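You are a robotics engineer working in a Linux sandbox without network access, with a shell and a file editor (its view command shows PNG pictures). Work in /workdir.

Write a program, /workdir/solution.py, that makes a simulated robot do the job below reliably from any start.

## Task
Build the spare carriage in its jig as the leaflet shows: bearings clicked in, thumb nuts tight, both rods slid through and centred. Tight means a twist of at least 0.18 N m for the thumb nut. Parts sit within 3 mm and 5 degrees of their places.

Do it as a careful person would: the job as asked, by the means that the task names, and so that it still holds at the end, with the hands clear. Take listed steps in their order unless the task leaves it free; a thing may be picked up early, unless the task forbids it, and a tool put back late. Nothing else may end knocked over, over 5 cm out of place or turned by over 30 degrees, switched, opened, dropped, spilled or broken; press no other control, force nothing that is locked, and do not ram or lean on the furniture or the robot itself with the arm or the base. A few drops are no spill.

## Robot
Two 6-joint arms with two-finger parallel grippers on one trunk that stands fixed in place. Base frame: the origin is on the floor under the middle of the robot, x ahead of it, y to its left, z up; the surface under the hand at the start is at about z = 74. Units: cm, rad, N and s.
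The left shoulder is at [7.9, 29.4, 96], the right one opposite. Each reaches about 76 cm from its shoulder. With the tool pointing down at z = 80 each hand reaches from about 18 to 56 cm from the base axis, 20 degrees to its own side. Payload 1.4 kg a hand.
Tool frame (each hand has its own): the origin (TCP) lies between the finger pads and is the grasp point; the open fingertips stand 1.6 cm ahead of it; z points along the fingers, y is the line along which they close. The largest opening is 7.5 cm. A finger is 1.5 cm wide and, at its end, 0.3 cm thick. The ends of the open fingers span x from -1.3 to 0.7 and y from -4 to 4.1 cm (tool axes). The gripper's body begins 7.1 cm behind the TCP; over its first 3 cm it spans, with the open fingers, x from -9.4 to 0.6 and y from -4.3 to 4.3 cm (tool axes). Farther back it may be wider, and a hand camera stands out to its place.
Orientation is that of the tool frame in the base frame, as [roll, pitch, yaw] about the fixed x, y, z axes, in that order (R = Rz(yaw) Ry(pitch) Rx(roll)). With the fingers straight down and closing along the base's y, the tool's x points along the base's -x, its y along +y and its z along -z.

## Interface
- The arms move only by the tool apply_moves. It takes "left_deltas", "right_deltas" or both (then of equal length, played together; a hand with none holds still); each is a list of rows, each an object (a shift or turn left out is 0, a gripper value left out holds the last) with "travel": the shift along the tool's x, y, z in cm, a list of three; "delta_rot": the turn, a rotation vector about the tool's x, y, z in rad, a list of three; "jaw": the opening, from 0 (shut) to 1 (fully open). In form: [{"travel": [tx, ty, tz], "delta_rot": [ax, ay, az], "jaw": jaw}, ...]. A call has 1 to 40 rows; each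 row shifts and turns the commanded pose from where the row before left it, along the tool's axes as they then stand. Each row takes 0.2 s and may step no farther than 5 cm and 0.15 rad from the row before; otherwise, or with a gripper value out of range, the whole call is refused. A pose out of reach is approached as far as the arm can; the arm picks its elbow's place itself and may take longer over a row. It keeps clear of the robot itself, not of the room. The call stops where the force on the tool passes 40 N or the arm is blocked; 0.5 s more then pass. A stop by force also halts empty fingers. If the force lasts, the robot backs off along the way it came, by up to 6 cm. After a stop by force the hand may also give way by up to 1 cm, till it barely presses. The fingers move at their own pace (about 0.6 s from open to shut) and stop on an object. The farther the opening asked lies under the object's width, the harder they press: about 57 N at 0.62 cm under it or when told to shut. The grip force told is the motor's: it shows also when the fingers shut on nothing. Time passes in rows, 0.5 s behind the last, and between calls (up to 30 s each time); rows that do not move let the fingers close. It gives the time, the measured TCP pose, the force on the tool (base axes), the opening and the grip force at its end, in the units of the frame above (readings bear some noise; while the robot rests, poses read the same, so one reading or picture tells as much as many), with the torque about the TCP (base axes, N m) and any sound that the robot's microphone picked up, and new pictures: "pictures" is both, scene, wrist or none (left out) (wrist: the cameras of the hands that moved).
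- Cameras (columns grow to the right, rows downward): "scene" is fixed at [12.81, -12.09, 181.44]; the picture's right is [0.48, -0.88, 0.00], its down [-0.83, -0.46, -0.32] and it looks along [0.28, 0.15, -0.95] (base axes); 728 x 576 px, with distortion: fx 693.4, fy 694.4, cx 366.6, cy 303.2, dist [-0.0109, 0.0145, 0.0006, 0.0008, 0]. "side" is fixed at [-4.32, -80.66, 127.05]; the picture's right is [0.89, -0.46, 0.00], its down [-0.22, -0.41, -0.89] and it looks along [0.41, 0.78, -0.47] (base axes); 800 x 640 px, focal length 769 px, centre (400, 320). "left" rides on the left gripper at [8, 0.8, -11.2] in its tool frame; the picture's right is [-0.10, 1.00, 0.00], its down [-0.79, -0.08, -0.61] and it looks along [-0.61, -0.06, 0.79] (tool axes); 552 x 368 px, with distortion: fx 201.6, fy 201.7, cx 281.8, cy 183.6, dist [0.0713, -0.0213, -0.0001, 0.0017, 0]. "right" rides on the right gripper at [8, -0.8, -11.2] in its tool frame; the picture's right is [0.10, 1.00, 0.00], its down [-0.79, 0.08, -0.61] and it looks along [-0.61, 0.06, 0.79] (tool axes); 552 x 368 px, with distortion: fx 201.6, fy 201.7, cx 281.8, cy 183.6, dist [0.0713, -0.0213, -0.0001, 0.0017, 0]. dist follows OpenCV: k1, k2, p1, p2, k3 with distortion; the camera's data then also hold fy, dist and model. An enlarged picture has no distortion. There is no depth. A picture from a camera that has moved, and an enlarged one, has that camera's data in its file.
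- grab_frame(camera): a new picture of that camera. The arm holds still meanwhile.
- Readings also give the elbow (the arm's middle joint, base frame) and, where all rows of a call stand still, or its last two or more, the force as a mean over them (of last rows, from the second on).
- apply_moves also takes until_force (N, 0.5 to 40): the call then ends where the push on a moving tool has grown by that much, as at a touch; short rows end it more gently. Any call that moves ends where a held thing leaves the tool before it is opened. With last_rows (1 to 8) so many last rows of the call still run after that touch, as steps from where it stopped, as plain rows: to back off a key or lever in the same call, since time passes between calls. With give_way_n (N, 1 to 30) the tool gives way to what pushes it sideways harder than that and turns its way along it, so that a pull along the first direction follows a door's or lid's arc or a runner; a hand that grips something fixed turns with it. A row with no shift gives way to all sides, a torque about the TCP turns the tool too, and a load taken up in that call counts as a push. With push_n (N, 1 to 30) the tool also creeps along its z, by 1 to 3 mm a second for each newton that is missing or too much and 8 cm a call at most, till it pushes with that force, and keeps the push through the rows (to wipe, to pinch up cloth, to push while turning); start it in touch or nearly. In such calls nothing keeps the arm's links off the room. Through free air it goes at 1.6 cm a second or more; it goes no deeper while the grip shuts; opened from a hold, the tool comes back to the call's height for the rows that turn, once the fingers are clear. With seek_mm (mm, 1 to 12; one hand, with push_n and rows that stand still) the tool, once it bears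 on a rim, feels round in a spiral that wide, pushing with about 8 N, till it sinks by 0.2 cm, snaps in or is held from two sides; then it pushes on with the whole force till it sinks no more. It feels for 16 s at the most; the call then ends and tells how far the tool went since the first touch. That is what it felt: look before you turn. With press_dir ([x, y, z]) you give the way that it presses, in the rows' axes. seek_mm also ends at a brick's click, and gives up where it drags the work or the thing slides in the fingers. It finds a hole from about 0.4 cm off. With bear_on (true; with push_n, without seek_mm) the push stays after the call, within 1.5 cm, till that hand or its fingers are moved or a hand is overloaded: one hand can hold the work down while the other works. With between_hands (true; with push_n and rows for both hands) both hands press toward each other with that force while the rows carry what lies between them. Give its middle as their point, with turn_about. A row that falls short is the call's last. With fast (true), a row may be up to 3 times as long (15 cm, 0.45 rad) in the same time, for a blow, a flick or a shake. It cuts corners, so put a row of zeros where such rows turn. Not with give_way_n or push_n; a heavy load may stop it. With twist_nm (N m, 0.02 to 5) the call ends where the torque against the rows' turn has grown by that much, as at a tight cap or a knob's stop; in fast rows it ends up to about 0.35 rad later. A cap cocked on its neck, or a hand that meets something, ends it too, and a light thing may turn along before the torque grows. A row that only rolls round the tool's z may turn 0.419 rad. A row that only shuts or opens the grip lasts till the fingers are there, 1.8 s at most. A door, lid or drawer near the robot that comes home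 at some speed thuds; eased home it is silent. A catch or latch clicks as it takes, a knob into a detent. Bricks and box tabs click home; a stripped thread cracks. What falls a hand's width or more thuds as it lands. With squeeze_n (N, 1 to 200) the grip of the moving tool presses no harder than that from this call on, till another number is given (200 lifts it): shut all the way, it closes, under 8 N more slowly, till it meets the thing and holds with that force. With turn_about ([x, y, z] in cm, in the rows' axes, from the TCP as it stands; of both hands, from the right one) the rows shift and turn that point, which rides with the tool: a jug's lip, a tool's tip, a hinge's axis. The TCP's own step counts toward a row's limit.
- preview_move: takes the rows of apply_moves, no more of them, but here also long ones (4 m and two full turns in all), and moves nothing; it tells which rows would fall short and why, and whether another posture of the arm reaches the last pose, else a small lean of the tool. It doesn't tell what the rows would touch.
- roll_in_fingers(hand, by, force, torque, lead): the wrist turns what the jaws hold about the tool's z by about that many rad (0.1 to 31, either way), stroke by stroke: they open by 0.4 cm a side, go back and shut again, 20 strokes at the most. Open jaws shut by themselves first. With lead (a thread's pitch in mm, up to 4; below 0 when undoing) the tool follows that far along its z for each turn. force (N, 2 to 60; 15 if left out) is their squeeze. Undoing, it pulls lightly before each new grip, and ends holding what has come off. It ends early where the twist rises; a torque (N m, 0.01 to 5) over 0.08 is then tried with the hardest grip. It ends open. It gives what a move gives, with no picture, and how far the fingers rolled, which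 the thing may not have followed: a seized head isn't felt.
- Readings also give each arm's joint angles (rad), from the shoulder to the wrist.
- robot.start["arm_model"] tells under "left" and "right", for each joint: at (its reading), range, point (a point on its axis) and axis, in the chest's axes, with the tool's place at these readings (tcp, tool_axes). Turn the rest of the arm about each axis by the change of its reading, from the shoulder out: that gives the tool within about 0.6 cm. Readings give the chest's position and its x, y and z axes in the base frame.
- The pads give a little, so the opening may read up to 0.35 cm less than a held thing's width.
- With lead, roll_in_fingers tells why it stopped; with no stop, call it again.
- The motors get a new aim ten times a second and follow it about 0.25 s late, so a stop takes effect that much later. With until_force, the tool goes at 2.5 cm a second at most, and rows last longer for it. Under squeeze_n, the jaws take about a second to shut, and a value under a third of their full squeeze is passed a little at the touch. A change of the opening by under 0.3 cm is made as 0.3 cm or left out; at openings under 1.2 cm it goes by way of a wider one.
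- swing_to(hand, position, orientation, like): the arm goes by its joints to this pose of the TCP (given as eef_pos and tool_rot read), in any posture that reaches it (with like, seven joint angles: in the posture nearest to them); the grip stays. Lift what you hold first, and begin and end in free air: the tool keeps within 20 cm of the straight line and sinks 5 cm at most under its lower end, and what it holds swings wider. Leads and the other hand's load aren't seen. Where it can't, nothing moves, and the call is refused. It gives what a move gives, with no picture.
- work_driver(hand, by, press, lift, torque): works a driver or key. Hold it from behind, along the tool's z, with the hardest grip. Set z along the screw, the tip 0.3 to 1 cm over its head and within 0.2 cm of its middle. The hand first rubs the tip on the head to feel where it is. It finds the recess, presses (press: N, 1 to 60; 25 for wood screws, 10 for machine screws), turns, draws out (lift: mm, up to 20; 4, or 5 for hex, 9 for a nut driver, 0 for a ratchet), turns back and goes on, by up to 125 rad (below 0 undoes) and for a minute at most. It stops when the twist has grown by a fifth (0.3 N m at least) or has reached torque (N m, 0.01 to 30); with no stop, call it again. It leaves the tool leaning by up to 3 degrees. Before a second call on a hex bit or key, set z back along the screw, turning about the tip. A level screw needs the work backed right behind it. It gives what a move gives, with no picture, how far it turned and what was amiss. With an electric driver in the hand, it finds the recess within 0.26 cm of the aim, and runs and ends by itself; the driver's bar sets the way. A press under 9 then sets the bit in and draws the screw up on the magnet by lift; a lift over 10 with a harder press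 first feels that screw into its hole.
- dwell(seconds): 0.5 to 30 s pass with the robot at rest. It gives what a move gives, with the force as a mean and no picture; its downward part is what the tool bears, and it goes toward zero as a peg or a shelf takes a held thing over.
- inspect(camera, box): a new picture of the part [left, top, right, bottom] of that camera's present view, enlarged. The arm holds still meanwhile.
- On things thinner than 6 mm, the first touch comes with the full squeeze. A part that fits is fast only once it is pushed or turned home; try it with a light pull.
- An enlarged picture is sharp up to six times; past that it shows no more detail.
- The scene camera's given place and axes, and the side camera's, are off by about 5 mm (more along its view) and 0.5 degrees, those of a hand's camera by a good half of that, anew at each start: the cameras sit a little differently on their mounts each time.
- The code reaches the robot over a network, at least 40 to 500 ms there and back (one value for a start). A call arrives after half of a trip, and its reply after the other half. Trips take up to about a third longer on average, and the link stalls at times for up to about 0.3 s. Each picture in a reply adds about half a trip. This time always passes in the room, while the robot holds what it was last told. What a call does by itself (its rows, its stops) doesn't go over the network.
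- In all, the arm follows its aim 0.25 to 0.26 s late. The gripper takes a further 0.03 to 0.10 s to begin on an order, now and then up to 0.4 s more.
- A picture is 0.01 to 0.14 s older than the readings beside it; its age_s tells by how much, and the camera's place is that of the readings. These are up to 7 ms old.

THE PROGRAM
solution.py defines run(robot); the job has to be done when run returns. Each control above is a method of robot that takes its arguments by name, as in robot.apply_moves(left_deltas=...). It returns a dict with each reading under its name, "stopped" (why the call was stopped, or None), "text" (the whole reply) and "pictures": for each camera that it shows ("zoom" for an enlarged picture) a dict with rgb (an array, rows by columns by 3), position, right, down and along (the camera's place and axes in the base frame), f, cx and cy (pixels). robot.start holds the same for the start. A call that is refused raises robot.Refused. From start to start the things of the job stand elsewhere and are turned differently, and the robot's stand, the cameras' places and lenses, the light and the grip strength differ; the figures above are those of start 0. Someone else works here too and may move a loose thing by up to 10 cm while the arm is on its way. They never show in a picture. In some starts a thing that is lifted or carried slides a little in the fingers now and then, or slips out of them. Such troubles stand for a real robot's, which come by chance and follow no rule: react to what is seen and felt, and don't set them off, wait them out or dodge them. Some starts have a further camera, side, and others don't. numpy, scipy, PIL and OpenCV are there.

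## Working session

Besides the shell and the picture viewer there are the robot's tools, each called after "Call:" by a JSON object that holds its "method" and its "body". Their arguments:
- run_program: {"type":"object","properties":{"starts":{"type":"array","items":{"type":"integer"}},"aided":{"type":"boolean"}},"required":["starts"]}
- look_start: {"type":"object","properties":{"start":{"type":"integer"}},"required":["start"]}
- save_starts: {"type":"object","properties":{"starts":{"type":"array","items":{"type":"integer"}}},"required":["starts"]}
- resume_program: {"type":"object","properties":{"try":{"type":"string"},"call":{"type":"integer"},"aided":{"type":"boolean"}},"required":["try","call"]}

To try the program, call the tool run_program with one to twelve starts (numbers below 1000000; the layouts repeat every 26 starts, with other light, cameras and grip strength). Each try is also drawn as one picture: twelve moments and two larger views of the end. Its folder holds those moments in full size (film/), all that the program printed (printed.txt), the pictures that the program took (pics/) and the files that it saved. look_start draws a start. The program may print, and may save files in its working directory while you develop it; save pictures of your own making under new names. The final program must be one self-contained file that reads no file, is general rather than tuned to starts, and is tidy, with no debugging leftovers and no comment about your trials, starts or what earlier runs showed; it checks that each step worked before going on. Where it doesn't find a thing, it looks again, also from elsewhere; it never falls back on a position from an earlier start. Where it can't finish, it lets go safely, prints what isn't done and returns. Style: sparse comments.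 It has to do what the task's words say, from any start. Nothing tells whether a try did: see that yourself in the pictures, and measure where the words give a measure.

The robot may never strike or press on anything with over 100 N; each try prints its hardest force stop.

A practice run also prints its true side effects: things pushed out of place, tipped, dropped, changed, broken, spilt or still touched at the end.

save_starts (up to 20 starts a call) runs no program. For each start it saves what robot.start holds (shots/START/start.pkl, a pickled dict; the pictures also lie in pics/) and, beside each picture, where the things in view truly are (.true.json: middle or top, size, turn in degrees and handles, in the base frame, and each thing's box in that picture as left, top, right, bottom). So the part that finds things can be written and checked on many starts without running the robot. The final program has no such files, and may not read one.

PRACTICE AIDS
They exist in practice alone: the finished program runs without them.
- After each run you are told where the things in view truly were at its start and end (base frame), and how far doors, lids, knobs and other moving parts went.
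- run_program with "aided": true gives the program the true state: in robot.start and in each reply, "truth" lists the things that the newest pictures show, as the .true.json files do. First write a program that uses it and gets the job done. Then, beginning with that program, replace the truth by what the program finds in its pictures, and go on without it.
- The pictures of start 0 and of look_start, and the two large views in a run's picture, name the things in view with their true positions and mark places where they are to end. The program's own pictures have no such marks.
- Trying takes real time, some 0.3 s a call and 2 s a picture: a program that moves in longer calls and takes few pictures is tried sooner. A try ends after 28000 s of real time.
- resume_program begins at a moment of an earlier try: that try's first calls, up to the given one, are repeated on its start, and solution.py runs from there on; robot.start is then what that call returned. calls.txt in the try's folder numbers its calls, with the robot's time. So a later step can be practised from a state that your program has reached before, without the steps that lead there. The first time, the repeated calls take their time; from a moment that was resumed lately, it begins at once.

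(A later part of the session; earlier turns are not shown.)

```bash
cd /workdir && cat src/b_vision.py src/c_models.py
```

```text
# ---------------------------------------------------------------- pictures and model fitting

ANY, DARK, GOLD, WOOD, STEEL, BLUE, WHITE, BRASS, SKIP = range(9)
TINT = {DARK: (40, 38, 40), GOLD: (200, 160, 80), WOOD: (200, 150, 95), BLUE: (25, 55, 130),
        WHITE: (200, 195, 180), BRASS: (170, 120, 30), ANY: (130, 150, 115)}


def contrast_table():
    """For two materials, the colour change expected across their border (zero: any change)."""
    table = np.zeros((9, 9, 3), np.float32)
    for a in TINT:
        for b in TINT:
            if a != b and (DARK in (a, b) or not {a, b} & {BRASS, WHITE}):
                table[a, b] = unit(vec(*TINT[b]) - vec(*TINT[a]))
    return table


CONTRAST = contrast_table()


class Picture:
    """An undistorted picture; pose is the camera's (x right, y down, z along the view)."""

    def __init__(self, data):
        self.f, self.c = float(data["f"]), vec(data["cx"], data["cy"])
        rgb = data["rgb"]
        self.h, self.w = rgb.shape[:2]
        if "dist" in data:
            K = np.array([[self.f, 0, self.c[0]], [0, data["fy"], self.c[1]], [0, 0, 1]])
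            rgb = cv2.undistort(rgb, K, np.asarray(data["dist"], float), None,
                                np.array([[self.f, 0, self.c[0]], [0, self.f, self.c[1]], [0, 0, 1]]))
        self.rgb = rgb.astype(np.float32)
        u, _, v = np.linalg.svd(np.array([data["right"], data["down"], data["along"]], float).T)
        self.pose = Pose(u @ v, data["position"])
        self.blurred = {}

    def smooth(self, sigma):
        if sigma not in self.blurred:
            self.blurred[sigma] = cv2.GaussianBlur(self.rgb, (0, 0), sigma)
        return self.blurred[sigma]

    def pixel(self, local):
        return self.f * local[..., :2] / np.maximum(local[..., 2:], 0.5) + self.c

    def project(self, points):
        return self.pixel(self.pose.inv()(points))

    def rays(self, uv):
        n = (np.asarray(uv, float) - self.c) / self.f
        return np.concatenate([n, np.ones_like(n[..., :1])], -1)

    def on_level(self, uv, z):
        d = self.rays(uv) @ self.pose.R.T
        return self.pose.p + d * ((z - self.pose.p[2]) / np.minimum(d[..., 2:], -1e-3))

    def inside(self, uv, margin=0):
        return np.all((uv >= margin) & (uv <= vec(self.w, self.h) - 1 - margin), -1)


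def sample(image, uv):
    uv = np.asarray(uv, np.float32)
    flat = uv.reshape(len(uv), -1, 2)
    out = cv2.remap(image, flat[..., 0], flat[..., 1], cv2.INTER_LINEAR, borderMode=cv2.BORDER_REPLICATE)
    return out.reshape(uv.shape[:-1] + image.shape[2:])


class Solid:
    """A convex solid between two rings of corners."""

    def __init__(self, low, high, side, cap=None, creased=False):
        n = len(low)
        self.corners = np.vstack([low, high]).astype(float)
        self.creased = creased
        c, i = self.corners, np.arange(n)
        j = (i + 1) % n
        cap_normal = lambda r: np.cross(r - r.mean(0), np.roll(r, -1, 0) - r.mean(0)).sum(0)
        normals = np.vstack([np.cross(c[j + n] - c[i], c[i + n] - c[j]), cap_normal(c[:n]), cap_normal(c[n:])])
        normals /= np.linalg.norm(normals, axis=1)[:, None]
        middles = np.vstack([(c[i] + c[j] + c[i + n] + c[j + n]) / 4, c[:n].mean(0), c[n:].mean(0)])
        normals *= np.sign(np.sum(normals * (middles - c.mean(0)), 1))[:, None]
        self.normals, self.offsets = normals, np.sum(normals * middles, 1)
        self.material = np.array([side] * n + [side if cap is None else cap] * 2)
        self.edges = np.vstack([np.c_[i, j, i, i * 0 + n], np.c_[i + n, j + n, i, i * 0 + n + 1],
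                                np.c_[j, j + n, i, j]])

    def placed(self, pose):
        other = copy.copy(self)
        other.corners, other.normals = pose(self.corners), self.normals @ pose.R.T
        other.offsets = self.offsets + other.normals @ pose.p
        return other

    def hit(self, eye, rays):
        slope = rays @ self.normals.T
        t = (self.offsets - self.normals @ eye) / np.where(np.abs(slope) < 1e-9, 1e-9, slope)
        enter = np.where(slope < 0, t, -np.inf)
        face = enter.argmax(1)
        near = enter[np.arange(len(rays)), face]
        far = np.where(slope >= 0, t, np.inf).min(1)
        return np.where((near < far) & (near > 0), near, np.inf), self.material[face]


def prism(outline, z0, z1, side, cap=None, **kw):
    outline = np.asarray(outline, float)
    return Solid(np.c_[outline, np.full(len(outline), z0)], np.c_[outline, np.full(len(outline), z1)], side, cap, **kw)


def oblong(x, y, hx, hy, radius=0.0):
    signs = ((1, 1), (-1, 1), (-1, -1), (1, -1))
    steps = np.linspace(0, math.pi / 2, 4) if radius else [0]
    return np.array([(x + sx * (hx - radius) + radius * math.cos(a + k * math.pi / 2),
                      y + sy * (hy - radius) + radius * math.sin(a + k * math.pi / 2))
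                     for k, (sx, sy) in enumerate(signs) for a in steps])


def ring(radius, z, n=32, x=0.0, y=0.0):
    a = np.arange(n) * 2 * math.pi / n
    r = radius * 2 / (1 + math.cos(math.pi / n))
    return np.c_[x + r * np.cos(a), y + r * np.sin(a), np.full(n, z)]


def cylinder(radius, z0, z1, side, cap=None, n=32, x=0.0, y=0.0, top=None, **kw):
    return Solid(ring(radius, z0, n, x, y), ring(top or radius, z1, n, x, y), side, cap, **kw)


def cast(pic, scene, uv):
    """Depth and material seen at these pixels; scene lists (solids, pose in the camera's axes)."""
    depth, material = np.full(len(uv), np.inf), np.full(len(uv), ANY)
    rays = pic.rays(uv)
    for solids, pose in scene:
        eye = pose.inv().p
        for s in solids:
            local = pose(s.corners)
            if local[:, 2].max() < 0.5:
                continue
            px = pic.pixel(local)
            lo, hi = px.min(0), px.max(0)
            near = np.flatnonzero((uv[:, 0] >= lo[0]) & (uv[:, 0] <= hi[0]) & (uv[:, 1] >= lo[1]) & (uv[:, 1] <= hi[1]))
            if len(near):
                t, m = s.hit(eye, rays[near] @ pose.R)
                nearer = t < depth[near]
                depth[near[nearer]], material[near[nearer]] = t[nearer], m[nearer]
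    return depth, material


class Outline:
    """Points on the borders of a body that a picture should show."""

    def __init__(self, pic, solids, pose, others=(), spacing=4.0, clear=2.5, margin=3):
        eye = pose.inv().p
        a, b, inward, crease = [], [], [], []
        for s in solids:
            front = s.normals @ eye > s.offsets
            v0, v1, f0, f1 = s.edges.T
            rim = front[f0] != front[f1]
            fold = front[f0] & front[f1] & (f1 >= len(s.normals) - 2)
            fold &= (s.material[f0] != s.material[f1]) | s.creased
            keep = (rim | fold) & (s.material[0] != SKIP)
            a.append(s.corners[v0[keep]])
            b.append(s.corners[v1[keep]])
            inward.append(np.tile(s.corners.mean(0), (keep.sum(), 1)))
            crease.append(np.full(keep.sum(), s.creased))
        a, b, inward, crease = map(np.concatenate, (a, b, inward, crease))
        pa, pb = pic.pixel(pose(a)), pic.pixel(pose(b))
        length = np.minimum(np.linalg.norm(pb - pa, axis=1), 2000)
        start = np.r_[0, np.cumsum(length)]
        s = np.arange(spacing / 2, start[-1], spacing)
        e = np.searchsorted(start, s, "right") - 1
        points = a[e] + (b - a)[e] * ((s - start[e]) / length[e])[:, None]
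        local = pose(points)
        uv = pic.pixel(local)
        ok = pic.inside(uv, margin) & (local[:, 2] > 2)
        e, points, local, uv = e[ok], points[ok], local[ok], uv[ok]
        t = pic.pixel(local + 1e-3 * (b - a)[e] @ pose.R.T) - uv
        n = np.c_[t[:, 1], -t[:, 0]] / np.maximum(np.linalg.norm(t, axis=1), 1e-12)[:, None]
        n *= np.where(np.sum(n * (pic.pixel(pose(inward[e])) - uv), 1) > 0, -1, 1)[:, None]
        offsets = vec(-clear, -0.3, 0.3, clear)
        depth, m = cast(pic, [(solids, pose), *others], (uv + offsets[:, None, None] * n).reshape(-1, 2))
        depth, m = depth.reshape(4, -1), m.reshape(4, -1)
        slack = 0.2 + 4 * local[:, 2] / pic.f
        ok = (np.minimum(depth[1], depth[2]) > local[:, 2] - slack) & (np.minimum(depth[1], depth[2]) < local[:, 2] + 1)
        ok &= (m[1] != m[2]) | crease[e]
        ok &= (m[0] == m[1]) & (m[2] == m[3]) & (m[1] != SKIP) & (m[2] != SKIP)
        ok &= ~(np.isin(m[1], (GOLD, WOOD)) & np.isin(m[2], (GOLD, WOOD)))
        self.pic, self.points, self.normals = pic, points[ok], n[ok]
        self.inner, self.outer = m[1][ok], m[2][ok]

    def keep(self, mask):
        self.points, self.normals, self.inner, self.outer = (
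            x[mask] for x in (self.points, self.normals, self.inner, self.outer))
        return self

    def response(self, uv, steps, sigma):
        """Strength of the expected kind of edge at steps along the normals."""
        image, n = self.pic.smooth(sigma), self.normals[:, None]
        at = uv[:, None] + steps[None, :, None] * n
        slope = (sample(image, at + sigma * n) - sample(image, at - sigma * n))
        expected = CONTRAST[self.inner, self.outer]
        size = np.linalg.norm(slope, axis=2)
        along = np.einsum("nsc,nc->ns", slope, expected)
        return np.where(expected.any(1)[:, None], np.maximum(along, 0), size) * self.pic.inside(at, 1)

    def search(self, pose, reach):
        """The nearest strong edge along each normal, and how far it is to be trusted."""
        uv = self.pic.pixel(pose(self.points))
        step = max(0.5, reach / 12)
        steps = np.arange(-reach - step, reach + 1.5 * step, step)
        r = self.response(uv, steps, 1.0 if reach < 8 else 1.8)
        peak = (r[:, 1:-1] >= r[:, :-2]) & (r[:, 1:-1] > r[:, 2:])
        merit = np.sqrt(r[:, 1:-1]) * peak * np.exp(-0.5 * (steps[1:-1] / reach) ** 2)
        k, i = merit.argmax(1) + 1, np.arange(len(uv))
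        left, mid, right = r[i, k - 1], r[i, k], r[i, k + 1]
        shift = steps[k] + step * np.clip(0.5 * (right - left) / np.maximum(2 * mid - left - right, 1e-6), -1, 1)
        trust = np.clip((mid - 4) / 20, 0, 1) * (merit.max(1) > 0)
        return uv + shift[:, None] * self.normals, trust


def stiffness(shift, turn, axes=np.eye(3)):
    """Information matrix of a pose from its spreads (cm, rad) along the columns of axes."""
    W = np.zeros((6, 6))
    W[:3, :3] = axes @ np.diag(np.ones(3) / np.square(shift)) @ axes.T
    W[3:, 3:] = axes @ np.diag(np.ones(3) / np.square(turn)) @ axes.T
    return W


class Fit:
    """Fits a body's pose (camera axes) to the edges in pictures taken from one place."""

    def __init__(self, pics, solids, pose, firmness, others=(), reaches=(10, 5, 2.5), prior=None,
                 choose=None, spacing=4.0):
        prior = prior or pose
        self.pose, self.support, self.count, self.information = pose, 0.0, 0, firmness
        for reach in reaches:
            self.outlines = [Outline(p, solids, self.pose, others, spacing) for p in pics]
            self.outlines = [o for o in (o.keep(choose(o)) if choose else o for o in self.outlines) if len(o.points)]
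            if not self.outlines:
                self.support, self.count = 0.0, 0
                return
            for _ in range(2):
                self.settle([o.search(self.pose, reach) for o in self.outlines], reach, prior, firmness)

    def settle(self, found, reach, prior, firmness):
        trust = np.concatenate([t for _, t in found])
        self.count = len(trust)
        for scale in np.geomspace(reach, max(1.0, reach / 2.5), 4):
            rows, misses = [], []
            for o, (target, _) in zip(self.outlines, found):
                X = self.pose(o.points)
                g = o.pic.f / X[:, 2:] * np.c_[o.normals, -np.sum(o.normals * X[:, :2], 1) / X[:, 2]]
                rows.append(np.c_[g, np.cross(X - self.pose.p, g)])
                misses.append(np.sum((target - o.pic.pixel(X)) * o.normals, 1))
            J, self.miss = np.vstack(rows), np.concatenate(misses)
            self.weight = trust / (1 + (self.miss / scale) ** 2) ** 2
            w = self.weight / (0.25 * scale ** 2 * (1 + self.count / 40))
            self.information = J.T @ (J * w[:, None]) + firmness
            pull = np.r_[prior.p - self.pose.p, rotvec(prior.R @ self.pose.R.T)]
            d = np.linalg.solve(self.information, J.T @ (w * self.miss) + firmness @ pull)
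            self.pose = Pose(rot(d[3:]) @ self.pose.R, self.pose.p + d[:3])
        self.good = (np.abs(self.miss) < 1.3) & (trust > 0.2)
        self.support = float(self.good.mean())


def slide(pic, solids, pose, others, span, choose=None, turns=(0.0,)):
    """Coarse search: turns the camera, by up to span pixels, till the body's outline lies on edges."""
    k = max(1, int(round(span / 24)))
    image = cv2.resize(pic.smooth(0.8 * k), None, fx=1 / k, fy=1 / k, interpolation=cv2.INTER_AREA)
    gx, gy = (cv2.Sobel(image, cv2.CV_32F, dx, 1 - dx, scale=0.25) for dx in (1, 0))
    m = int(span / k) + 1
    pad = lambda g: np.pad(g, ((3 * m, 3 * m), (3 * m, 3 * m), (0, 0)))
    gx, gy = pad(gx), pad(gy)
    o = Outline(pic, solids, pose, others, 5.0, clear=1.0, margin=-span)
    o.keep(choose(o) if choose else np.ones(len(o.points), bool))
    if len(o.points) < 8:
        return pose
    o.keep(np.linspace(0, len(o.points) - 1, min(len(o.points), 220)).astype(int))
    expected = CONTRAST[o.inner, o.outer].astype(float)
    best, middle = (-1.0, pose), unit(pose(o.points).mean(0))
    d = np.arange(-m, m + 1)
    nearness = np.exp(-0.25 * (d[:, None] ** 2 + d ** 2) / m ** 2)
    for turn in turns:
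        turned = pose.turned(turn * middle, np.zeros(3))
        at = np.round((pic.pixel(turned(o.points)) + 0.5) / k - 0.5).astype(int) + 3 * m
        at = np.clip(at, m, np.array(gx.shape[1::-1]) - m - 1)
        total = np.zeros((2 * m + 1, 2 * m + 1))
        for (u, v), n, e in zip(at, o.normals, expected):
            window = np.s_[v - m:v + m + 1, u - m:u + m + 1]
            g = n[0] * gx[window] + n[1] * gy[window]
            total += np.minimum(np.maximum(g @ e, 0) if e.any() else np.linalg.norm(g, axis=2), 40)
        total = cv2.GaussianBlur(total, (0, 0), 0.8) * nearness
        v, u = np.unravel_index(total.argmax(), total.shape)
        if total[v, u] > best[0]:
            aim = unit(pic.rays(pic.pixel(middle * 10) + k * vec(u - m, v - m)))
            best = total[v, u], turned.turned(np.cross(middle, aim), np.zeros(3))
    return best[1]


# ---------------------------------------------------------------- the things

# Carriage axes: origin in the middle of the base plate's top, the rods along y.
DECK = TABLE + 2.3
ALONG = about(vec(0, 1, 0))
CORNERS = [(1, 1), (1, -1), (-1, 1), (-1, -1)]
CLIPS = [vec(4.2 * sx, 3.6 * sy, 1.05) for sx, sy in CORNERS]
PINS = [vec(1.3 * sx, 1.7 * sy, 1.9) for sx, sy in CORNERS]
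STUDS = [vec(0, 4.8 * sy, 3.6) for sy in (1, -1)]


def disc(radius, z, material, x=0.0, y=0.0):
    return cylinder(radius, z - 0.002, z + 0.002, ANY, material, n=16, x=x, y=y)


def jig_solids():
    label = prism(oblong(-7.36, 0, 0.01, 3.7), -1.95, -0.85, SKIP)
    stand = [prism(oblong(0, 0, 7.35, 7.9), -2.3, -0.5, WOOD), label]
    plate = [prism(oblong(0, 0, 5.6, 6.2, 0.4), -0.5, 0, DARK, GOLD)]
    for (sx, sy), (x, y, _), (px, py, top) in zip(CORNERS, CLIPS, PINS):
        stand += [prism(oblong(6.12 * sx, 1.4 * sy, 0.47, 0.59), -0.5, -0.07, DARK),
                  prism(oblong(2.4 * sx, 6.71 * sy, 0.99, 0.46), -0.5, -0.07, DARK)]
        plate += [prism(oblong(x, y, 1.1, 1.55), 0, 0.3, DARK),
                  cylinder(0.45, 0, 0.3, STEEL, n=12, x=px, y=py),
                  cylinder(0.25, 0.3, top - 0.18, STEEL, n=12, x=px, y=py),
                  cylinder(0.25, top - 0.18, top, STEEL, n=12, x=px, y=py, top=0.16)]
        for s in (1, -1):
            plate += [prism(oblong(x + 0.96 * s, y, 0.13, 0.5), 0.3, 1.23, DARK),
                      prism(oblong(x, y + 1.4 * s, 0.6, 0.14), 0.3, 0.55, DARK)]
    for x, y, top in STUDS:
        plate += [cylinder(0.3, 0, top - 0.14, STEEL, n=12, y=y),
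                  cylinder(0.3, top - 0.14, top, STEEL, n=12, y=y, top=0.21)]
    return stand, plate


STAND, PLATE = jig_solids()
JIG = STAND + PLATE


class Kind:
    """A shape; a round part has its axis along z."""

    def __init__(self, name, solids, radius=0.0, half=0.0, zoom=6.0):
        self.name, self.solids, self.radius, self.half, self.zoom = name, solids, radius, half, zoom
        points = []
        for s in solids:
            step = max(0.22, np.ptp(s.corners, axis=0).max() / 45)
            points += [np.linspace(a, b, 2 + int(norm(b - a) / step)) for a, b in s.corners[s.edges[:, :2]]]
        points = np.vstack(points)
        self.points = points[np.unique(np.round(points / 0.17), axis=0, return_index=True)[1]]
        self.slabs = [s for s in solids if np.sort(np.ptp(s.corners, axis=0))[1] > 2]

    def extent(self, axis):
        """How far the part reaches below its middle."""
        return self.half * abs(axis[2]) + self.radius * math.hypot(axis[0], axis[1])


class Thing:
    def __init__(self, kind, pose, merit=0.0):
        self.kind, self.pose, self.merit = kind, pose, merit
        self.mounted = False


def blocks(name, material, *boxes):
    return Kind(name, [prism(oblong(*box[:4]), *box[4:], material) for box in boxes])


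BEARING = Kind("bearing", [cylinder(0.75, -1.19, 1.19, STEEL), disc(0.57, 1.2, DARK), disc(0.57, -1.2, DARK)], 0.75, 1.2)
IDLER = Kind("idler", [cylinder(0.9, 0.55, 0.7, BLUE, creased=True), cylinder(0.62, -0.55, 0.55, BLUE),
                       cylinder(0.9, -0.7, -0.55, BLUE, creased=True)], 0.9, 0.7)
SPACER = Kind("spacer", [cylinder(0.7, -0.98, 0.98, WHITE, creased=True)], 0.7, 1.0)
NUT = Kind("nut", [cylinder(1.272, -0.21, 0.61, BRASS), cylinder(0.67, -0.65, -0.21, BRASS),
                   disc(0.327, 0.65, ANY), disc(0.327, -0.65, ANY)], 1.3, 0.65, zoom=3.3)
ROD = Kind("rod", [cylinder(0.4, -9.9, 9.9, STEEL, n=16)]
           + [cylinder(0.4, 9.9 * s, 10 * s, STEEL, WHITE, n=16, top=0.31) for s in (1, -1)], 0.4, 10.0)
COVER = Kind("cover", [prism(oblong(0, 0, 2.5, 6.2, 0.5), -0.25, 0.25, DARK, GOLD)]
             + [disc(0.33, 0.25, DARK, y=y) for y in (4.8, -4.8)])
SMALL = BEARING, IDLER, SPACER, NUT
COUNTS = {BEARING: 4, IDLER: 4, SPACER: 2, COVER: 1, NUT: 2, ROD: 2}
CARRIAGE, HOLDER = Kind("carriage", PLATE), Kind("jig", STAND)
BOARD = Kind("parts board", [prism(oblong(0, 0, 7, 10), 0, 0.8, WOOD)] + [
    solid for y in (-7.2, -2.4, 2.4, 7.2) for peg, ridge in ((4.7, -3.5), (0.1, -5.3))
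    for solid in (cylinder(0.2, 0.8, 1.4, STEEL, n=8, x=peg, y=y), prism(oblong(ridge, y, 0.15, 0.6), 0.8, 1.15, WOOD))])
ROD_REST = blocks("rod rest", WOOD, (0, 0, 4, 6, 0, 0.6), *[(0, y, 3.3, 0.6, 0.6, 1.6) for y in (5, -5)],
                  *[(x, y, 0.15, 0.6, 1.6, 2) for y in (5, -5) for x in (-2.8, -1.6, 1.6, 2.8)])
COVER_REST = blocks("cover rest", WOOD, (0, 0, 2.2, 4.5, 0, 0.5), *[(0, y, 2.9, 0.55, 0, 1.4) for y in (3.7, -3.7)])
RESTS = {COVER: 1.65, ROD: 2.0}      # heights at which these lie on their rests
PLATFORM = blocks("robot's platform", DARK, (0, 0, 16.3, 43.7, 0, 10.8))
LEAFLET = Kind("leaflet", [Solid(*[[(0, y, 0), (17, y, 25.5), (19, y, 0)] for y in (-21.3, 21.3)], WHITE)])

# Gripper in tool axes. A finger's sections: z, x of its back, y of its inner and its outer face.
OPENING, FRONT, TIP = 7.5, 0.6, vec(0, 0, 1.2)
SECTIONS = [(1.49, -0.65, -0.02, 0.24), (-1.14, -2.81, 0.03, 0.71), (-4.5, -6.44, 0.45, 2.11)]


def finger_solids(width):
    solids = []
    for s in (1, -1):
        rings = [np.array([(x, s * (width / 2 + y), z) for x, y in
                           ((FRONT, inner), (FRONT, outer), (back, outer), (back, inner))])
                 for z, back, inner, outer in SECTIONS]
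        solids += [Solid(a, b, DARK) for a, b in zip(rings, rings[1:])]
    return solids + [prism(oblong(-4.4, 0, 5.1, max(4.3, width / 2 + 2.8)), -8.7, -4.5, SKIP)]
```

```bash
cd /workdir && cat src/e_find.py src/f_plan.py
```

```text
# ---------------------------------------------------------------- finding things

CELL = 0.25
AREA = (14, -66, 96, 62)


def grid(z, cell=CELL, area=AREA):
    x, y = np.meshgrid(np.arange(area[0], area[2], cell), np.arange(area[1], area[3], cell), indexing="ij")
    return np.stack([x, y, np.full_like(x, z)], -1)


def look_up(pic, image, points):
    """The image's values at these points, and which of them the picture shows."""
    uv = pic.project(points)
    seen = pic.inside(uv, 1) & (pic.pose.inv()(points)[..., 2] > 3)
    return sample(image, uv), seen & (sample(shade(pic, [pic.hand], 0.3), uv) < 0.5)


def shade(pic, scene, margin=0.0):
    """The part of the picture that these solids (with poses in the camera's axes) cover."""
    mask = np.zeros((pic.h, pic.w), np.uint8)
    for solids, pose in scene:
        for s in solids:
            local = pose(s.corners)
            if local[:, 2].max() > 2:
                hull = cv2.convexHull(np.round(pic.pixel(local)).astype(np.int32))
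                cv2.fillConvexPoly(mask, hull, 1)
                width = round(2 * margin * pic.f / max(local[:, 2].mean(), 6))
                if width > 1:
                    cv2.polylines(mask, [hull], True, 1, width)
    return mask.astype(np.float32)


def chroma(rgb):
    light = np.log(rgb + 8)
    return np.stack([light[..., 0] - light[..., 1], light[..., 2] - light[..., 1]], -1)


def table_tint(pic, guess):
    hues = chroma(pic.smooth(0.8)[::4, ::4]).reshape(-1, 2)
    for reach in (0.16, 0.08):
        near = np.linalg.norm(hues - guess, axis=1) < reach
        if near.mean() > 0.15:
            guess = np.median(hues[near], 0)
    return guess


def off_table(pic):
    """Each pixel's hue, as a difference from the table's."""
    return chroma(pic.smooth(max(0.8, pic.f / 700))) - table_tint(pic, pic.tint).astype(np.float32)


def glare(pic):
    """Wood or gold so bright that the picture's red is at its limit."""
    rgb = pic.smooth(0.8)
    return ramp(rgb[..., 0], 232, 246) * ramp(rgb[..., 2], 215, 195)


def colours(pic):
    """How far each pixel looks like the green table, like wood or gold, and like paper."""
    red, blue = np.moveaxis(off_table(pic), -1, 0)
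    green = ramp(np.hypot(red, 0.7 * blue), 0.16, 0.09)
    warm = ramp(red, 0.18, 0.28) * ramp(blue - red, -0.2, -0.35)
    paper = ramp(red, 0.07, 0.13) * ramp(blue - red, -0.3, -0.2) * ramp(pic.smooth(0.8)[..., 1], 80, 120)
    bright = glare(pic)
    return np.stack([green * (1 - bright), np.maximum(warm, bright), paper * (1 - bright)], -1).astype(np.float32)


def mosaic(pics, z):
    """The colours on one level as seen from above, each place from its best view."""
    points, total, weights = grid(z), 0.0, 1e-30
    for pic in pics:
        view, seen = look_up(pic, colours(pic), points)
        ray = points - pic.pose.p
        weight = seen * (pic.f * np.abs(ray[..., 2]) / np.linalg.norm(ray, axis=-1) ** 3) ** 6
        total, weights = total + view * weight[..., None], weights + weight
    return (total / weights[..., None]).astype(np.float32), points


def within(x, y, hx, hy):
    return (np.abs(x) < hx) & (np.abs(y) < hy)


def match(contrast, points, inside, around, yaws, size):
    """Where and how turned a shape stands out best from its surroundings."""
    u, v = np.meshgrid(*[np.arange(-size, size + 0.01, CELL)] * 2, indexing="ij")
    found = []
    for yaw in yaws:
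        x, y = (u * math.cos(a) + v * math.sin(a) for a in (yaw, yaw + math.pi / 2))
        a, b = inside(x, y), around(x, y) & ~inside(x, y)
        score = cv2.filter2D(contrast, -1, (a / a.sum() - b / b.sum()).astype(np.float32), borderType=cv2.BORDER_CONSTANT)
        i = np.unravel_index(score.argmax(), score.shape)
        found.append((score[i] / 2, Pose(rot(yaw * UP), points[i])))
    return max(found, key=lambda f: f[0])


def covered(points, things, margin):
    """Which points lie over or under these things."""
    mask = np.zeros(points.shape[:-1], bool)
    for thing in things:
        local, corners = thing.pose.inv()(points), thing.kind.points
        mask |= np.all(np.abs(local - (corners.max(0) + corners.min(0)) / 2)[..., :2] < np.ptp(corners, axis=0)[:2] / 2 + margin, -1)
    return mask


def find_slab(pics, z, hx, hy, taken):
    """Searches for a wooden or golden oblong away from the things already found."""
    view, points = mosaic(pics, z)
    contrast = np.where(covered(points, taken, 0.3), -0.3, view[..., 1] - view[..., 0]).astype(np.float32)
    return match(contrast, points, lambda x, y: within(x, y, hx, hy), lambda x, y: within(x, y, hx + 1.5, hy + 1.5),
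                 np.arange(-90, 90, 3) * RAD, math.ceil(math.hypot(hx, hy)) + 2)


def find_rod(pics, table, taken):
    """Searches for a long thin stripe on the table."""
    view, points = mosaic(pics, TABLE + 0.4)
    thin = cv2.morphologyEx(1 - view[..., 0], cv2.MORPH_TOPHAT, cv2.getStructuringElement(cv2.MORPH_ELLIPSE, (9, 9)))
    thin[covered(points, taken, 0.3) | (inset(table, points) < 0.5)] = 0
    merit, pose = match(2 * thin, points, lambda x, y: within(x, y, 0.4, 10), lambda x, y: within(x, y, 1.4, 11),
                        np.arange(-90, 90, 1.5) * RAD, 12)
    return merit, pose @ Pose(ALONG)


def find_leaflet(pics):
    view, points = mosaic(pics, TABLE)
    return match(view[..., 2] - view[..., 0], points, lambda x, y: within(x - 0.6, y, 0.6, 21),
                 lambda x, y: within(x + 0.4, y, 1.6, 23), np.arange(-45, 45, 1.5) * RAD, 24)


def find_table(pics):
    """The outline of the table's top, as far as it was seen."""
    view, points = mosaic(pics, TABLE)
    green = cv2.morphologyEx((view[..., 0] > 0.5).astype(np.uint8), cv2.MORPH_OPEN, np.ones((5, 5)))
    labels, n = ndimage.label(green)
    large = np.flatnonzero(np.bincount(labels.ravel(), minlength=n + 1)[1:] > 1500) + 1
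    hull = cv2.convexHull(points[np.isin(labels, large)][:, :2].astype(np.float32))
    return prism(cv2.approxPolyDP(hull, 0.4, True)[:, 0], TABLE - 1, TABLE, ANY)


def inset(table, points):
    """How far these points lie inside the table's outline."""
    return np.min(table.offsets[:-2] - points @ table.normals[:-2].T, -1)


def find_jig(pic):
    """Searches a picture for four dark clips on a yellow plate; gives the best fit."""
    cell = 0.4
    points = grid(DECK + 0.3, cell)
    warm, seen = look_up(pic, colours(pic)[..., 1], points)
    u, v = np.meshgrid(*[np.arange(-24, 25) * cell] * 2, indexing="ij")
    found = []
    for yaw in np.arange(-90, 90, 10) * RAD:
        for scale in (0.88, 1.0, 1.13):
            x, y = (np.abs(u * math.cos(a) + v * math.sin(a)) / scale for a in (yaw, yaw + math.pi / 2))
            clips = within(x - 4.2, y - 3.6, 1.0, 1.4)
            plate = within(x, y, 7, 7.5) & ~within(x - 4.2, y - 3.6, 1.5, 2.0)
            score = cv2.filter2D(warm * seen, -1, (plate / plate.sum() - clips / clips.sum()).astype(np.float32))
            i = np.unravel_index(score.argmax(), score.shape)
            found.append((score[i], yaw, scale, vec(*points[i][:2], DECK)))
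    fits = []
    for _, yaw, scale, place in sorted(found, key=lambda f: -f[0])[:6]:
        pose = pic.pose.inv() @ Pose(rot(yaw * UP), place)
        pose = slide(pic, JIG, Pose(pose.R, pose.p / scale), [pic.hand], 12, turns=np.arange(-2, 3) * 0.04)
        fits.append(Fit([pic], JIG, pose, stiffness(3, 0.08), [pic.hand], reaches=(10, 7, 4, 2.5)))
    return max(fits, key=lambda fit: fit.support * min(fit.count, 150))


def rod_end(pics, pose, others, end, span):
    """How far along the axis one end of a rod is seen from where it should be, and how clearly."""
    shifts, steps = np.arange(-span, span + 0.01, 0.04), vec(-1, 0, 1)
    score = -6 * np.abs(shifts) / span
    for pic in pics:
        def strength(outline, points):
            uv = pic.pixel(pose(points))
            return (ramp(outline.response(uv, steps, 1.0).max(1), 3, 14) - 0.4) * pic.inside(uv, 3)

        sides = Outline(pic, [cylinder(0.4, end * (10 - span), end * (10 + span), STEEL, n=16)], pose, others)
        sides.keep(np.abs(end * sides.points[:, 2] - 10) < span - 0.01)
        if len(sides.points):
            score += (end * (sides.points[:, 2] - shifts[:, None]) < 10) @ strength(sides, sides.points)
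        rim = Outline(pic, ROD.solids, pose, others, 2.0, margin=-100)
        rim.keep(end * rim.points[:, 2] > 9.85)
        if len(rim.points):
            score += [np.sum(strength(rim, rim.points + s * UP) - strength(rim, rim.points * (0.4, 0.4, 1) + s * UP))
                      for s in shifts]
    shift = shifts[score.argmax()]
    return shift, score.max() - score[np.abs(shifts - shift) > 0.35].max()


def rod_tip(pic, pose):
    """The shift across the view that takes a held rod's far end to where it is seen, or None."""
    eye, tip, axis = pose.inv().p, pose(9.9 * UP), pose.R[:, 2]
    facing = math.atan2(eye[1], eye[0]) + np.linspace(-1.35, 1.35, 19)
    rim = pose(np.c_[0.4 * np.cos(facing), 0.4 * np.sin(facing), np.full(19, 9.9)])
    shifts, way = np.arange(-1.1, 0.9, 0.02), unit(axis - unit(tip) * (unit(tip) @ axis))
    uv = pic.pixel(rim[:, None] + shifts[:, None] * way)
    side = pic.f / tip[2] * 0.04 * unit(np.diff(pic.pixel(rim[[0, -1]]), axis=0)[0])
    clear = np.all([np.isinf(cast(pic, [pic.hand], (uv + d).reshape(-1, 2))[0]) for d in (side, -side)], 0).reshape(19, -1)
    clear, colours = clear[:, 4:] & clear[:, :-4], sample(pic.smooth(1.0), uv)
    change = np.minimum(np.linalg.norm(colours[:, 4:] - colours[:, :-4], axis=2), 80)
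    strength = np.sum(change * clear, 0) / np.maximum(clear.sum(0), 1)
    peaks = np.flatnonzero((strength == ndimage.maximum_filter1d(strength, 9)) & (strength > max(15, 0.4 * strength.max())))
    note('  tip', [(round(shifts[2 + i], 2), int(strength[i]), int(clear[:, i].sum())) for i in peaks[:3]])  #DBG
    if len(peaks) and strength[peaks[0]] > 40 and clear[:, peaks[0]].sum() > 1:
        return shifts[2 + peaks[0]] * way
    return None


def nut_bore(pic, pose):
    """How clearly a nut's bore, in a plain face, is seen where this pose puts it: from 0 to 1."""
    facing, light = -unit(pose.p) @ pose.R[:, 2], np.log(pic.smooth(0.8) + 8)
    bore, around = (sample(light, pic.pixel(pose(ring(r, top if facing > 0 else -bottom, 24))))
                    for r, top, bottom in ((0.18, 0.65, 0.58), (0.53, 0.65, 0.65)))
    face = np.median(around, 0)
    contrast = np.percentile(np.linalg.norm(bore - face, axis=1), 40)
    return contrast / (contrast + np.percentile(np.linalg.norm(around - face, axis=1), 85) + 0.1) if abs(facing) > 0.25 else 0.6


def attitudes(kind):
    """The directions in which a loose part's axis may point."""
    rings = [(0, 1), (28, 6), (58, 10)] + ([(90, 12), (180, 1)] if kind is NUT else [(90, 24)])
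    return [math.cos(tilt * RAD) * UP + math.sin(tilt * RAD) * level(2 * math.pi * k / n)
            for tilt, n in rings for k in range(n // 2 if n == 24 else n)]


def floor_at(things, point):
    """The height of what a part at this place rests on."""
    tops = [TABLE]
    for t in things:
        if t.kind in (BOARD, HOLDER, CARRIAGE, COVER, COVER_REST, ROD_REST):
            slab, local = t.kind.solids[0].corners, t.pose.inv()(point)
            top = t.pose.p[2] + slab[:, 2].max()
            if within(local[0], local[1], *slab[:, :2].max(0)) and (t.kind is not COVER or point[2] > top - 1):
                tops.append(top + 0.3 * (t.kind is CARRIAGE and within(abs(local[0]) - 4.2, abs(local[1]) - 3.6, 0.9, 1.3)))
    return max(tops)


class PartFinder:
    """Finds small parts in one picture by their hue, and fits their outlines."""

    def __init__(self, pic, things, table, doubt=0.5):
        self.pic, self.things, self.table = pic, things, table
        seen = lambda kinds: [(t.kind.solids, pic.pose.inv() @ t.pose) for t in things if t.kind in kinds]
        self.hue = off_table(pic)
        wood = shade(pic, seen([BOARD, HOLDER, COVER, COVER_REST, ROD_REST]), doubt) > 0
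        warm = wood & (colours(pic)[..., 1] > 0.8)
        tint = np.median(self.hue[warm], 0) if warm.sum() > 400 else vec(0.34, -0.23)
        distance = np.linalg.norm(self.hue, axis=2)
        distance[wood] = np.minimum(distance, np.linalg.norm(self.hue - tint, axis=2) - 0.04)[wood]
        distance[wood & (glare(pic) > 0.5) & (self.hue[..., 1] > tint[1] - 0.15)] = 0
        mounted = [(t.kind.solids, pic.pose.inv() @ t.pose) for t in things if t.mounted]
        dark = [([s for s in solids if s.material[-1] != WOOD and s.material[-1] != GOLD], pose)
                for solids, pose in seen([CARRIAGE, HOLDER, ROD, LEAFLET])]
        self.hidden = np.maximum(shade(pic, dark + mounted, doubt), shade(pic, [pic.hand], 0.25))
        light = pic.smooth(0.8)[..., 1]
        black = ramp(light / np.median(light), 0.33, 0.22)
        self.odd = (np.maximum(ramp(distance, 0.06, 0.15), black) * (1 - self.hidden)).astype(np.float32)
        self.others = [pic.hand] + seen([BOARD, HOLDER, COVER])

    def shows(self, point):
        uv = self.pic.project(footprint(point, 1.0, 0.5))
        return self.pic.inside(uv).all() and sample(self.hidden, uv).mean() < 0.15

    def seeds(self):
        points = grid(TABLE + 1)
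        odd, seen = look_up(self.pic, self.odd, points)
        odd = cv2.GaussianBlur(odd * seen * (inset(self.table, points) > -0.5), (0, 0), 0.45 / CELL)
        peaks = (odd > 0.3) & (odd == cv2.dilate(odd, np.ones((9, 9))))
        found = []
        for point in points[peaks][np.argsort(-odd[peaks])]:
            if inset(self.table, point) > 0.3 and all(norm(point - p) > 1.3 for p in found):
                found.append(point)
        return found

    def kinds(self, uv, scale):
        """The kinds of part that have the hue seen here."""
        around = uv + 0.5 * scale * np.stack(np.meshgrid(*[np.linspace(-1, 1, 7)] * 2), -1)
        odd = sample(self.odd, around) > 0.5
        if odd.sum() < 6:
            return []
        red, blue = np.median(sample(self.hue, around)[odd], 0)
        if blue - red > 0.45:
            return [IDLER]
        return [NUT] if blue < -0.15 else [NUT, BEARING, SPACER]

    def outlines(self, kind, uv, scale):
        """Poses at which this kind's silhouette covers the odd pixels, the best first."""
        pic, k, m = self.pic, scale / 12, 48
        around = uv + k * np.stack(np.meshgrid(*[np.arange(-m, m + 1)] * 2), -1)
        known = (1 - sample(self.hidden, around)) * pic.inside(around)
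        odd = (sample(self.odd, around) * known + 0.3 * (1 - known)).astype(np.float32)
        floor, found = floor_at(self.things, pic.on_level(uv, TABLE + 1.3)), []
        for axis in attitudes(kind):
            z = floor + kind.extent(axis)
            pose, mask = Pose(about(axis), pic.on_level(uv, z)), np.zeros((69, 69), np.uint8)
            for s in kind.solids:
                px = (pic.project(pose(s.corners)) - uv) / k + 34
                cv2.fillConvexPoly(mask, cv2.convexHull(np.round(px * 8).astype(np.int32)), 1, shift=3)
            rim = cv2.dilate(mask, np.ones((9, 9))) - mask
            score = cv2.matchTemplate(odd, (mask / mask.sum() - rim / rim.sum()).astype(np.float32), cv2.TM_CCORR)
            v, u = np.unravel_index(score.argmax(), score.shape)
            usual = abs(axis[2]) < 0.1 if kind is BEARING else axis[2] > 0.99
            found.append((score[v, u] + 0.04 * usual, Pose(pose.R, pic.on_level(uv + k * vec(u - 14, v - 14), z))))
        return sorted(found, key=lambda f: -f[0])

    def face(self, kind, pose):
        """Brightness round the bore at the end that faces the camera, against the surroundings."""
        pic, light = self.pic, self.pic.smooth(0.8)[..., 1]
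        facing = -unit(pose.p) @ pose.R[:, 2]
        uv = pic.pixel(pose(ring(0.8 if kind is NUT else 0.5, math.copysign(kind.half, facing), 16)))
        uv = uv[pic.inside(uv) & (sample(self.hidden, uv) < 0.5)]
        near = (shade(pic, [(kind.solids, pose)], 1.5) > 0) & (self.odd < 0.2) & (self.hidden < 0.5)
        if abs(facing) < 0.3 or len(uv) < 6 or not near.any():
            return None
        return np.median(sample(light, uv)) / np.percentile((np.where(self.hue[..., 0] > 0.2, 0.85, 1) * light)[near], 70)

    def shine(self, kind, pose):
        """How streaky the part's side is, from 0 (matt) to 1 (polished)."""
        side = np.vstack([ring(kind.radius, z * kind.half, 48) for z in (-0.5, 0, 0.5)])
        front = (side * (1, 1, 0)) @ pose.R.T @ -unit(pose.p) > 0.45 * kind.radius
        light = np.log(sample(self.pic.smooth(0.8), self.pic.pixel(pose(side)))[:, 1] + 8)
        streaks = np.abs(light - np.roll(light, 2))[front & np.roll(front, 2)]
        return ramp(streaks.mean(), 0.07, 0.14) if len(streaks) > 8 else 0.5

    def likeness(self, kind, pose, grey):
        """A bearing shines and has dark ends, a spacer is matt and bright, and a nut is grey only where it glares."""
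        upward = abs((self.pic.pose.R @ pose.R)[2, 2])
        usual = 0.1 * (upward < 0.25 if kind is BEARING else upward > 0.95)
        if kind is NUT and self.pic.f / pose.p[2] > 25:
            usual += 0.6 * (nut_bore(self.pic, pose) - 0.8)
        if not grey:
            return usual
        if kind is BEARING:
            usual -= 0.18 * (1 - self.shine(kind, pose))
        elif kind is SPACER:
            usual -= 0.35 * self.shine(kind, pose) + 0.12 * (upward < 0.95)
        face = self.face(kind, pose)
        if face is None:
            return usual + {BEARING: 0.0, SPACER: -0.15, NUT: -0.6}[kind]
        bounds = {BEARING: (1.0, 0.65), SPACER: (0.5 + 0.1 * upward, 0.75 + 0.15 * upward), NUT: (1.0, 1.25)}[kind]
        return usual + 0.6 * ramp(face, *bounds) - 0.55

    def part_at(self, point):
        pic, uv = self.pic, self.pic.project(point)
        scale, found = pic.f / pic.pose.inv()(point)[2], []
        kinds = self.kinds(uv, scale)
        for kind in kinds:
            for rank, (score, pose) in enumerate(self.outlines(kind, uv, scale)):
                if score > 0.4 and (rank < 2 or kinds == [NUT] and scale > 25 and all(t.merit < 2 for t in found)):
                    firm = stiffness(vec(0.5, 0.5, 0.3), 0.15, pic.pose.R.T)
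                    fit = Fit([pic], kind.solids, pic.pose.inv() @ pose, firm, self.others, spacing=max(1.5, scale / 12),
                              reaches=(max(3, 0.3 * scale), max(2.5, 0.12 * scale), 2.5))
                    merit = score + fit.support * min(1, fit.count / 40) + self.likeness(kind, fit.pose, len(kinds) > 1)
                    known = any(t.kind is kind and not t.mounted and norm(t.pose.p - pose.p) < 1.5 for t in self.things)
                    found.append(Thing(kind, pic.pose @ fit.pose, merit + 0.12 * known))
                    found[-1].info = (score, fit.support, fit.count, merit); found[-1].fit = fit  #DBG
        return max(found, key=lambda t: t.merit, default=None)

    def parts(self):
        found = [self.part_at(seed) for seed in self.seeds()]
        return distinct([t for t in found if t and t.merit > 1.15])


def distinct(things, apart=1.4):
    """The best of those that stand at one place."""
    kept = []
    for thing in sorted(things, key=lambda t: -t.merit):
        if all(norm((thing.pose.p - t.pose.p)[:2]) > apart for t in kept):
            kept.append(thing)
    return kept


# ---------------------------------------------------------------- planning

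TILTS = np.r_[-30:45:5, 44, 47, 50, 52] * RAD
CLEAR = 0.1


class Hull:
    """Several convex solids, each grown by a margin."""

    def __init__(self, solids, margins):
        self.normals = np.vstack([s.normals for s in solids]).T
        self.offsets = np.concatenate([s.offsets + m for s, m in zip(solids, margins)])
        self.starts = np.cumsum([0] + [len(s.offsets) for s in solids[:-1]])

    def distance(self, points):
        return np.maximum.reduceat(points @ self.normals - self.offsets, self.starts, 1).min(1)


class Hand:
    """The gripper with its wrist and camera, for keeping clear of things."""

    def __init__(self, sign, width):
        across = lambda side, y0, y1: Solid(*[[(x, y, z) for x, z in side] for y in (y0, y1)], DARK)
        solids = finger_solids(width)[:4] + [
            across([(0.6, -4.5), (-6.5, -4.5), (-9.5, -5), (-9.5, -6), (0.6, -6)], -width / 2 - 2.4, width / 2 + 2.4),
            prism(oblong(-4.45, 0, 5.05, max(4.3, width / 2 + 2.8)), -8.7, -6, DARK),
            cylinder(2.9, -19, -8.7, DARK, n=8, x=-4.4),
            prism(oblong(-7.5, 0, 6, 3.3), -20, -14, DARK),
            prism(oblong(3, 0.4 * sign, 5, 0.9), -12.9, -11.7, DARK),
            across([(8.9, -11), (10.2, -12.3), (8.6, -13.9), (7, -12.3)], 0.8 * sign - 1.2, 0.8 * sign + 1.2)]
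        margins = [0, 0.1, 0, 0.1, 0.3, 0.4, 0.8, 1.0, 0.4, 0.35]
        self.hull = Hull(solids, margins)
        self.corners = np.vstack([s.corners for s in solids])
        self.margins = np.repeat(margins, [len(s.corners) for s in solids])


hand_of = functools.lru_cache(None)(Hand)


class Room:
    """What the hand has to keep clear of."""

    def __init__(self, things):
        self.points = np.vstack([t.pose(t.kind.points) for t in things])
        slabs = [s.placed(t.pose) for t in things for s in t.kind.slabs]
        self.slabs = Hull(slabs, [0.0] * len(slabs))
        self.tree = spatial.cKDTree(self.points)

    def distance(self, points):
        return min(self.gap(points).min(), self.tree.query(points)[0].min())

    def gap(self, points):
        return np.minimum(points[:, 2] - TABLE, self.slabs.distance(points))

    def clearance(self, arm, tool, width):
        hand = hand_of(arm.sign, round(width, 1))
        least = np.min(self.gap(tool(hand.corners)) - hand.margins)
        if least > 0:
            local = (self.points - tool.p) @ tool.R
            near = (np.abs(local[:, 1]) < 8) & (np.abs(local[:, 0] + 1.5) < 14) & (np.abs(local[:, 2] + 9) < 13)
            least = min(least, hand.hull.distance(local[near]).min(initial=9))
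        return least

    def ease(self, arm, tool, widths, clear=CLEAR, lift=4.0, margin=SPARE):
        """How well the arm can take up this pose from above; None if it can't."""
        q, spare = arm.solve(tool)
        if spare < margin or arm.solve(tool.moved(lift * UP))[1] < margin - 0.07:
            return None
        least = 9
        for pose, width in [(tool, w) for w in widths] + [(tool.moved(1.2 * UP), widths[0])]:
            least = min(least, self.clearance(arm, pose, width))
            if least < clear:
                return None
        return (min(least, 0.6) / 0.6 + 0.8 * math.sqrt(min(spare, 2.5) / 2.5) - 0.4 * ramp(q[2], 1.1, 0.65)
                - 0.3 * math.acos(min(1, -tool.R[2, 2])) - 0.1 * abs(q[5]))


class Grip:
    """A way to take a thing: the tool's pose, the thing's pose in the tool, and its width."""

    def __init__(self, tool, hold, width, cost=0.0):
        self.tool, self.hold, self.width, self.cost = tool, hold, width, cost
        self.key = tuple(np.round(np.r_[hold.R[:, 2] * 12, hold.p * 4]).astype(int))


def pinch(R, centre, depth):
    """The tool's pose with its fingers' lowest corner this far below a point between them."""
    anchor = vec(0.5 * np.clip(-R[2, 0] / 0.64, -1, 1), 0, 1.49)
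    lowest = min(R[2] @ vec(x, 0, 1.49) for x in (FRONT, -0.65))
    return Pose(R, vec(*(centre - R @ anchor)[:2], centre[2] - depth - lowest))


def small_grips(part):
    kind, centre, axis = part.kind, part.pose.p, part.pose.R[:, 2]
    upright = abs(axis[2]) > 0.995
    if upright:
        axis = np.sign(axis[2]) * UP
    if kind is not NUT and axis[2] < 0:
        axis = -axis
    below = min(kind.extent(axis), 1.0) - 0.3
    for yaw in (0 if upright else math.atan2(axis[1], axis[0])) + np.arange(36) * 10 * RAD:
        for tilt in TILTS:
            R = tool_axes(yaw, tilt)
            local = R.T @ axis
            skew = math.asin(min(1, abs(local[1])))
            if skew < (12 if abs(axis[2]) > 0.5 else 31) * RAD:
                tool, width, local = pinch(R, centre, below), 2 * kind.radius, unit(local * (1, 0, 1))
            elif skew > 78 * RAD and kind is BEARING:
                tool, width, local, skew = pinch(R, centre, 0.25), 2 * kind.half, vec(0, 1, 0), math.pi / 2 - skew
            else:
                continue
            if kind is not NUT and local[2] > 0:
                local = -local
            grip = Grip(tool, Pose(about(local), tool.inv()(centre)), width, 1.5 * skew)
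            grip.span = width * math.cos(skew) + 2 * (kind.half + kind.radius - width / 2) * math.sin(skew)
            yield grip


def cover_grips(cover):
    for yaw, tilt, roll in itertools.product((90, -90), range(0, 55, 5), (0, 6, -6, 11, -11)):
        R = cover.pose.R @ rot(roll * RAD * vec(0, 1, 0)) @ tool_axes(yaw * RAD, tilt * RAD)
        for y in (0, -1.8, 1.8, -5.2, 5.2):
            depth = min(0.65 + 2.5 * abs(roll) * RAD, cover.pose.p[2] - TABLE - 0.12 - 2.9 * abs(roll) * RAD)
            tool = pinch(R, cover.pose([0, y, 0]), depth)
            grip = Grip(tool, tool.inv() @ cover.pose, 5.0, 0.05 * abs(y) + 0.04 * abs(roll))
            grip.span, grip.key = 5.0, (yaw, tilt, roll, y)
            yield grip


def rod_grips(rod, tilts=(25, 30, 35), lengths=(12.0, 13.5)):
    """Grips that point along the rod, with so much of it standing out ahead."""
    for sign, tilt, lean, ahead in itertools.product((1, -1), tilts, range(-48, 49, 8), lengths):
        axis = sign * rod.pose.R[:, 2]
        R = rot(lean * RAD * axis) @ tool_axes(math.atan2(axis[1], axis[0]), tilt * RAD)
        depth = min(0.9, rod.pose.p[2] - TABLE - 0.12)
        tool = pinch(R, rod.pose.p + (10 - ahead) * axis, depth)
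        tool = tool.moved(R[:, 1] * tool.inv()(rod.pose.p)[1])
        cost = 0.03 * (35 - tilt) + 0.004 * abs(lean) + 0.1 * (ahead - 12)
        grip = Grip(tool, Pose(about(R.T @ axis), tool.inv()(rod.pose.p)), 0.8, cost)
        grip.span, grip.key = 0.8, (tilt, ahead)
        yield grip


def nut_grip(centre, heading, tilt):
    return pinch(tool_axes(heading, tilt), centre, 0.2)


def grips(thing):
    return {COVER: cover_grips, ROD: rod_grips}.get(thing.kind, small_grips)(thing)


def seatings(kind, place):
    """The poses in which a thing fills its place."""
    if kind is COVER:
        return [place, place @ Pose(rot(math.pi * UP))]
    flips = (0,) if kind is NUT else (0, math.pi)
    return [place @ Pose(rot([flip, 0, 0]) @ rot(spin * UP)) for flip in flips for spin in np.arange(0, 360, 6) * RAD]


def best(choices):
    """Of (merit, ...) tuples, the best one that has a merit."""
    return max((c for c in choices if c[0] is not None), key=lambda c: c[0], default=None)
```

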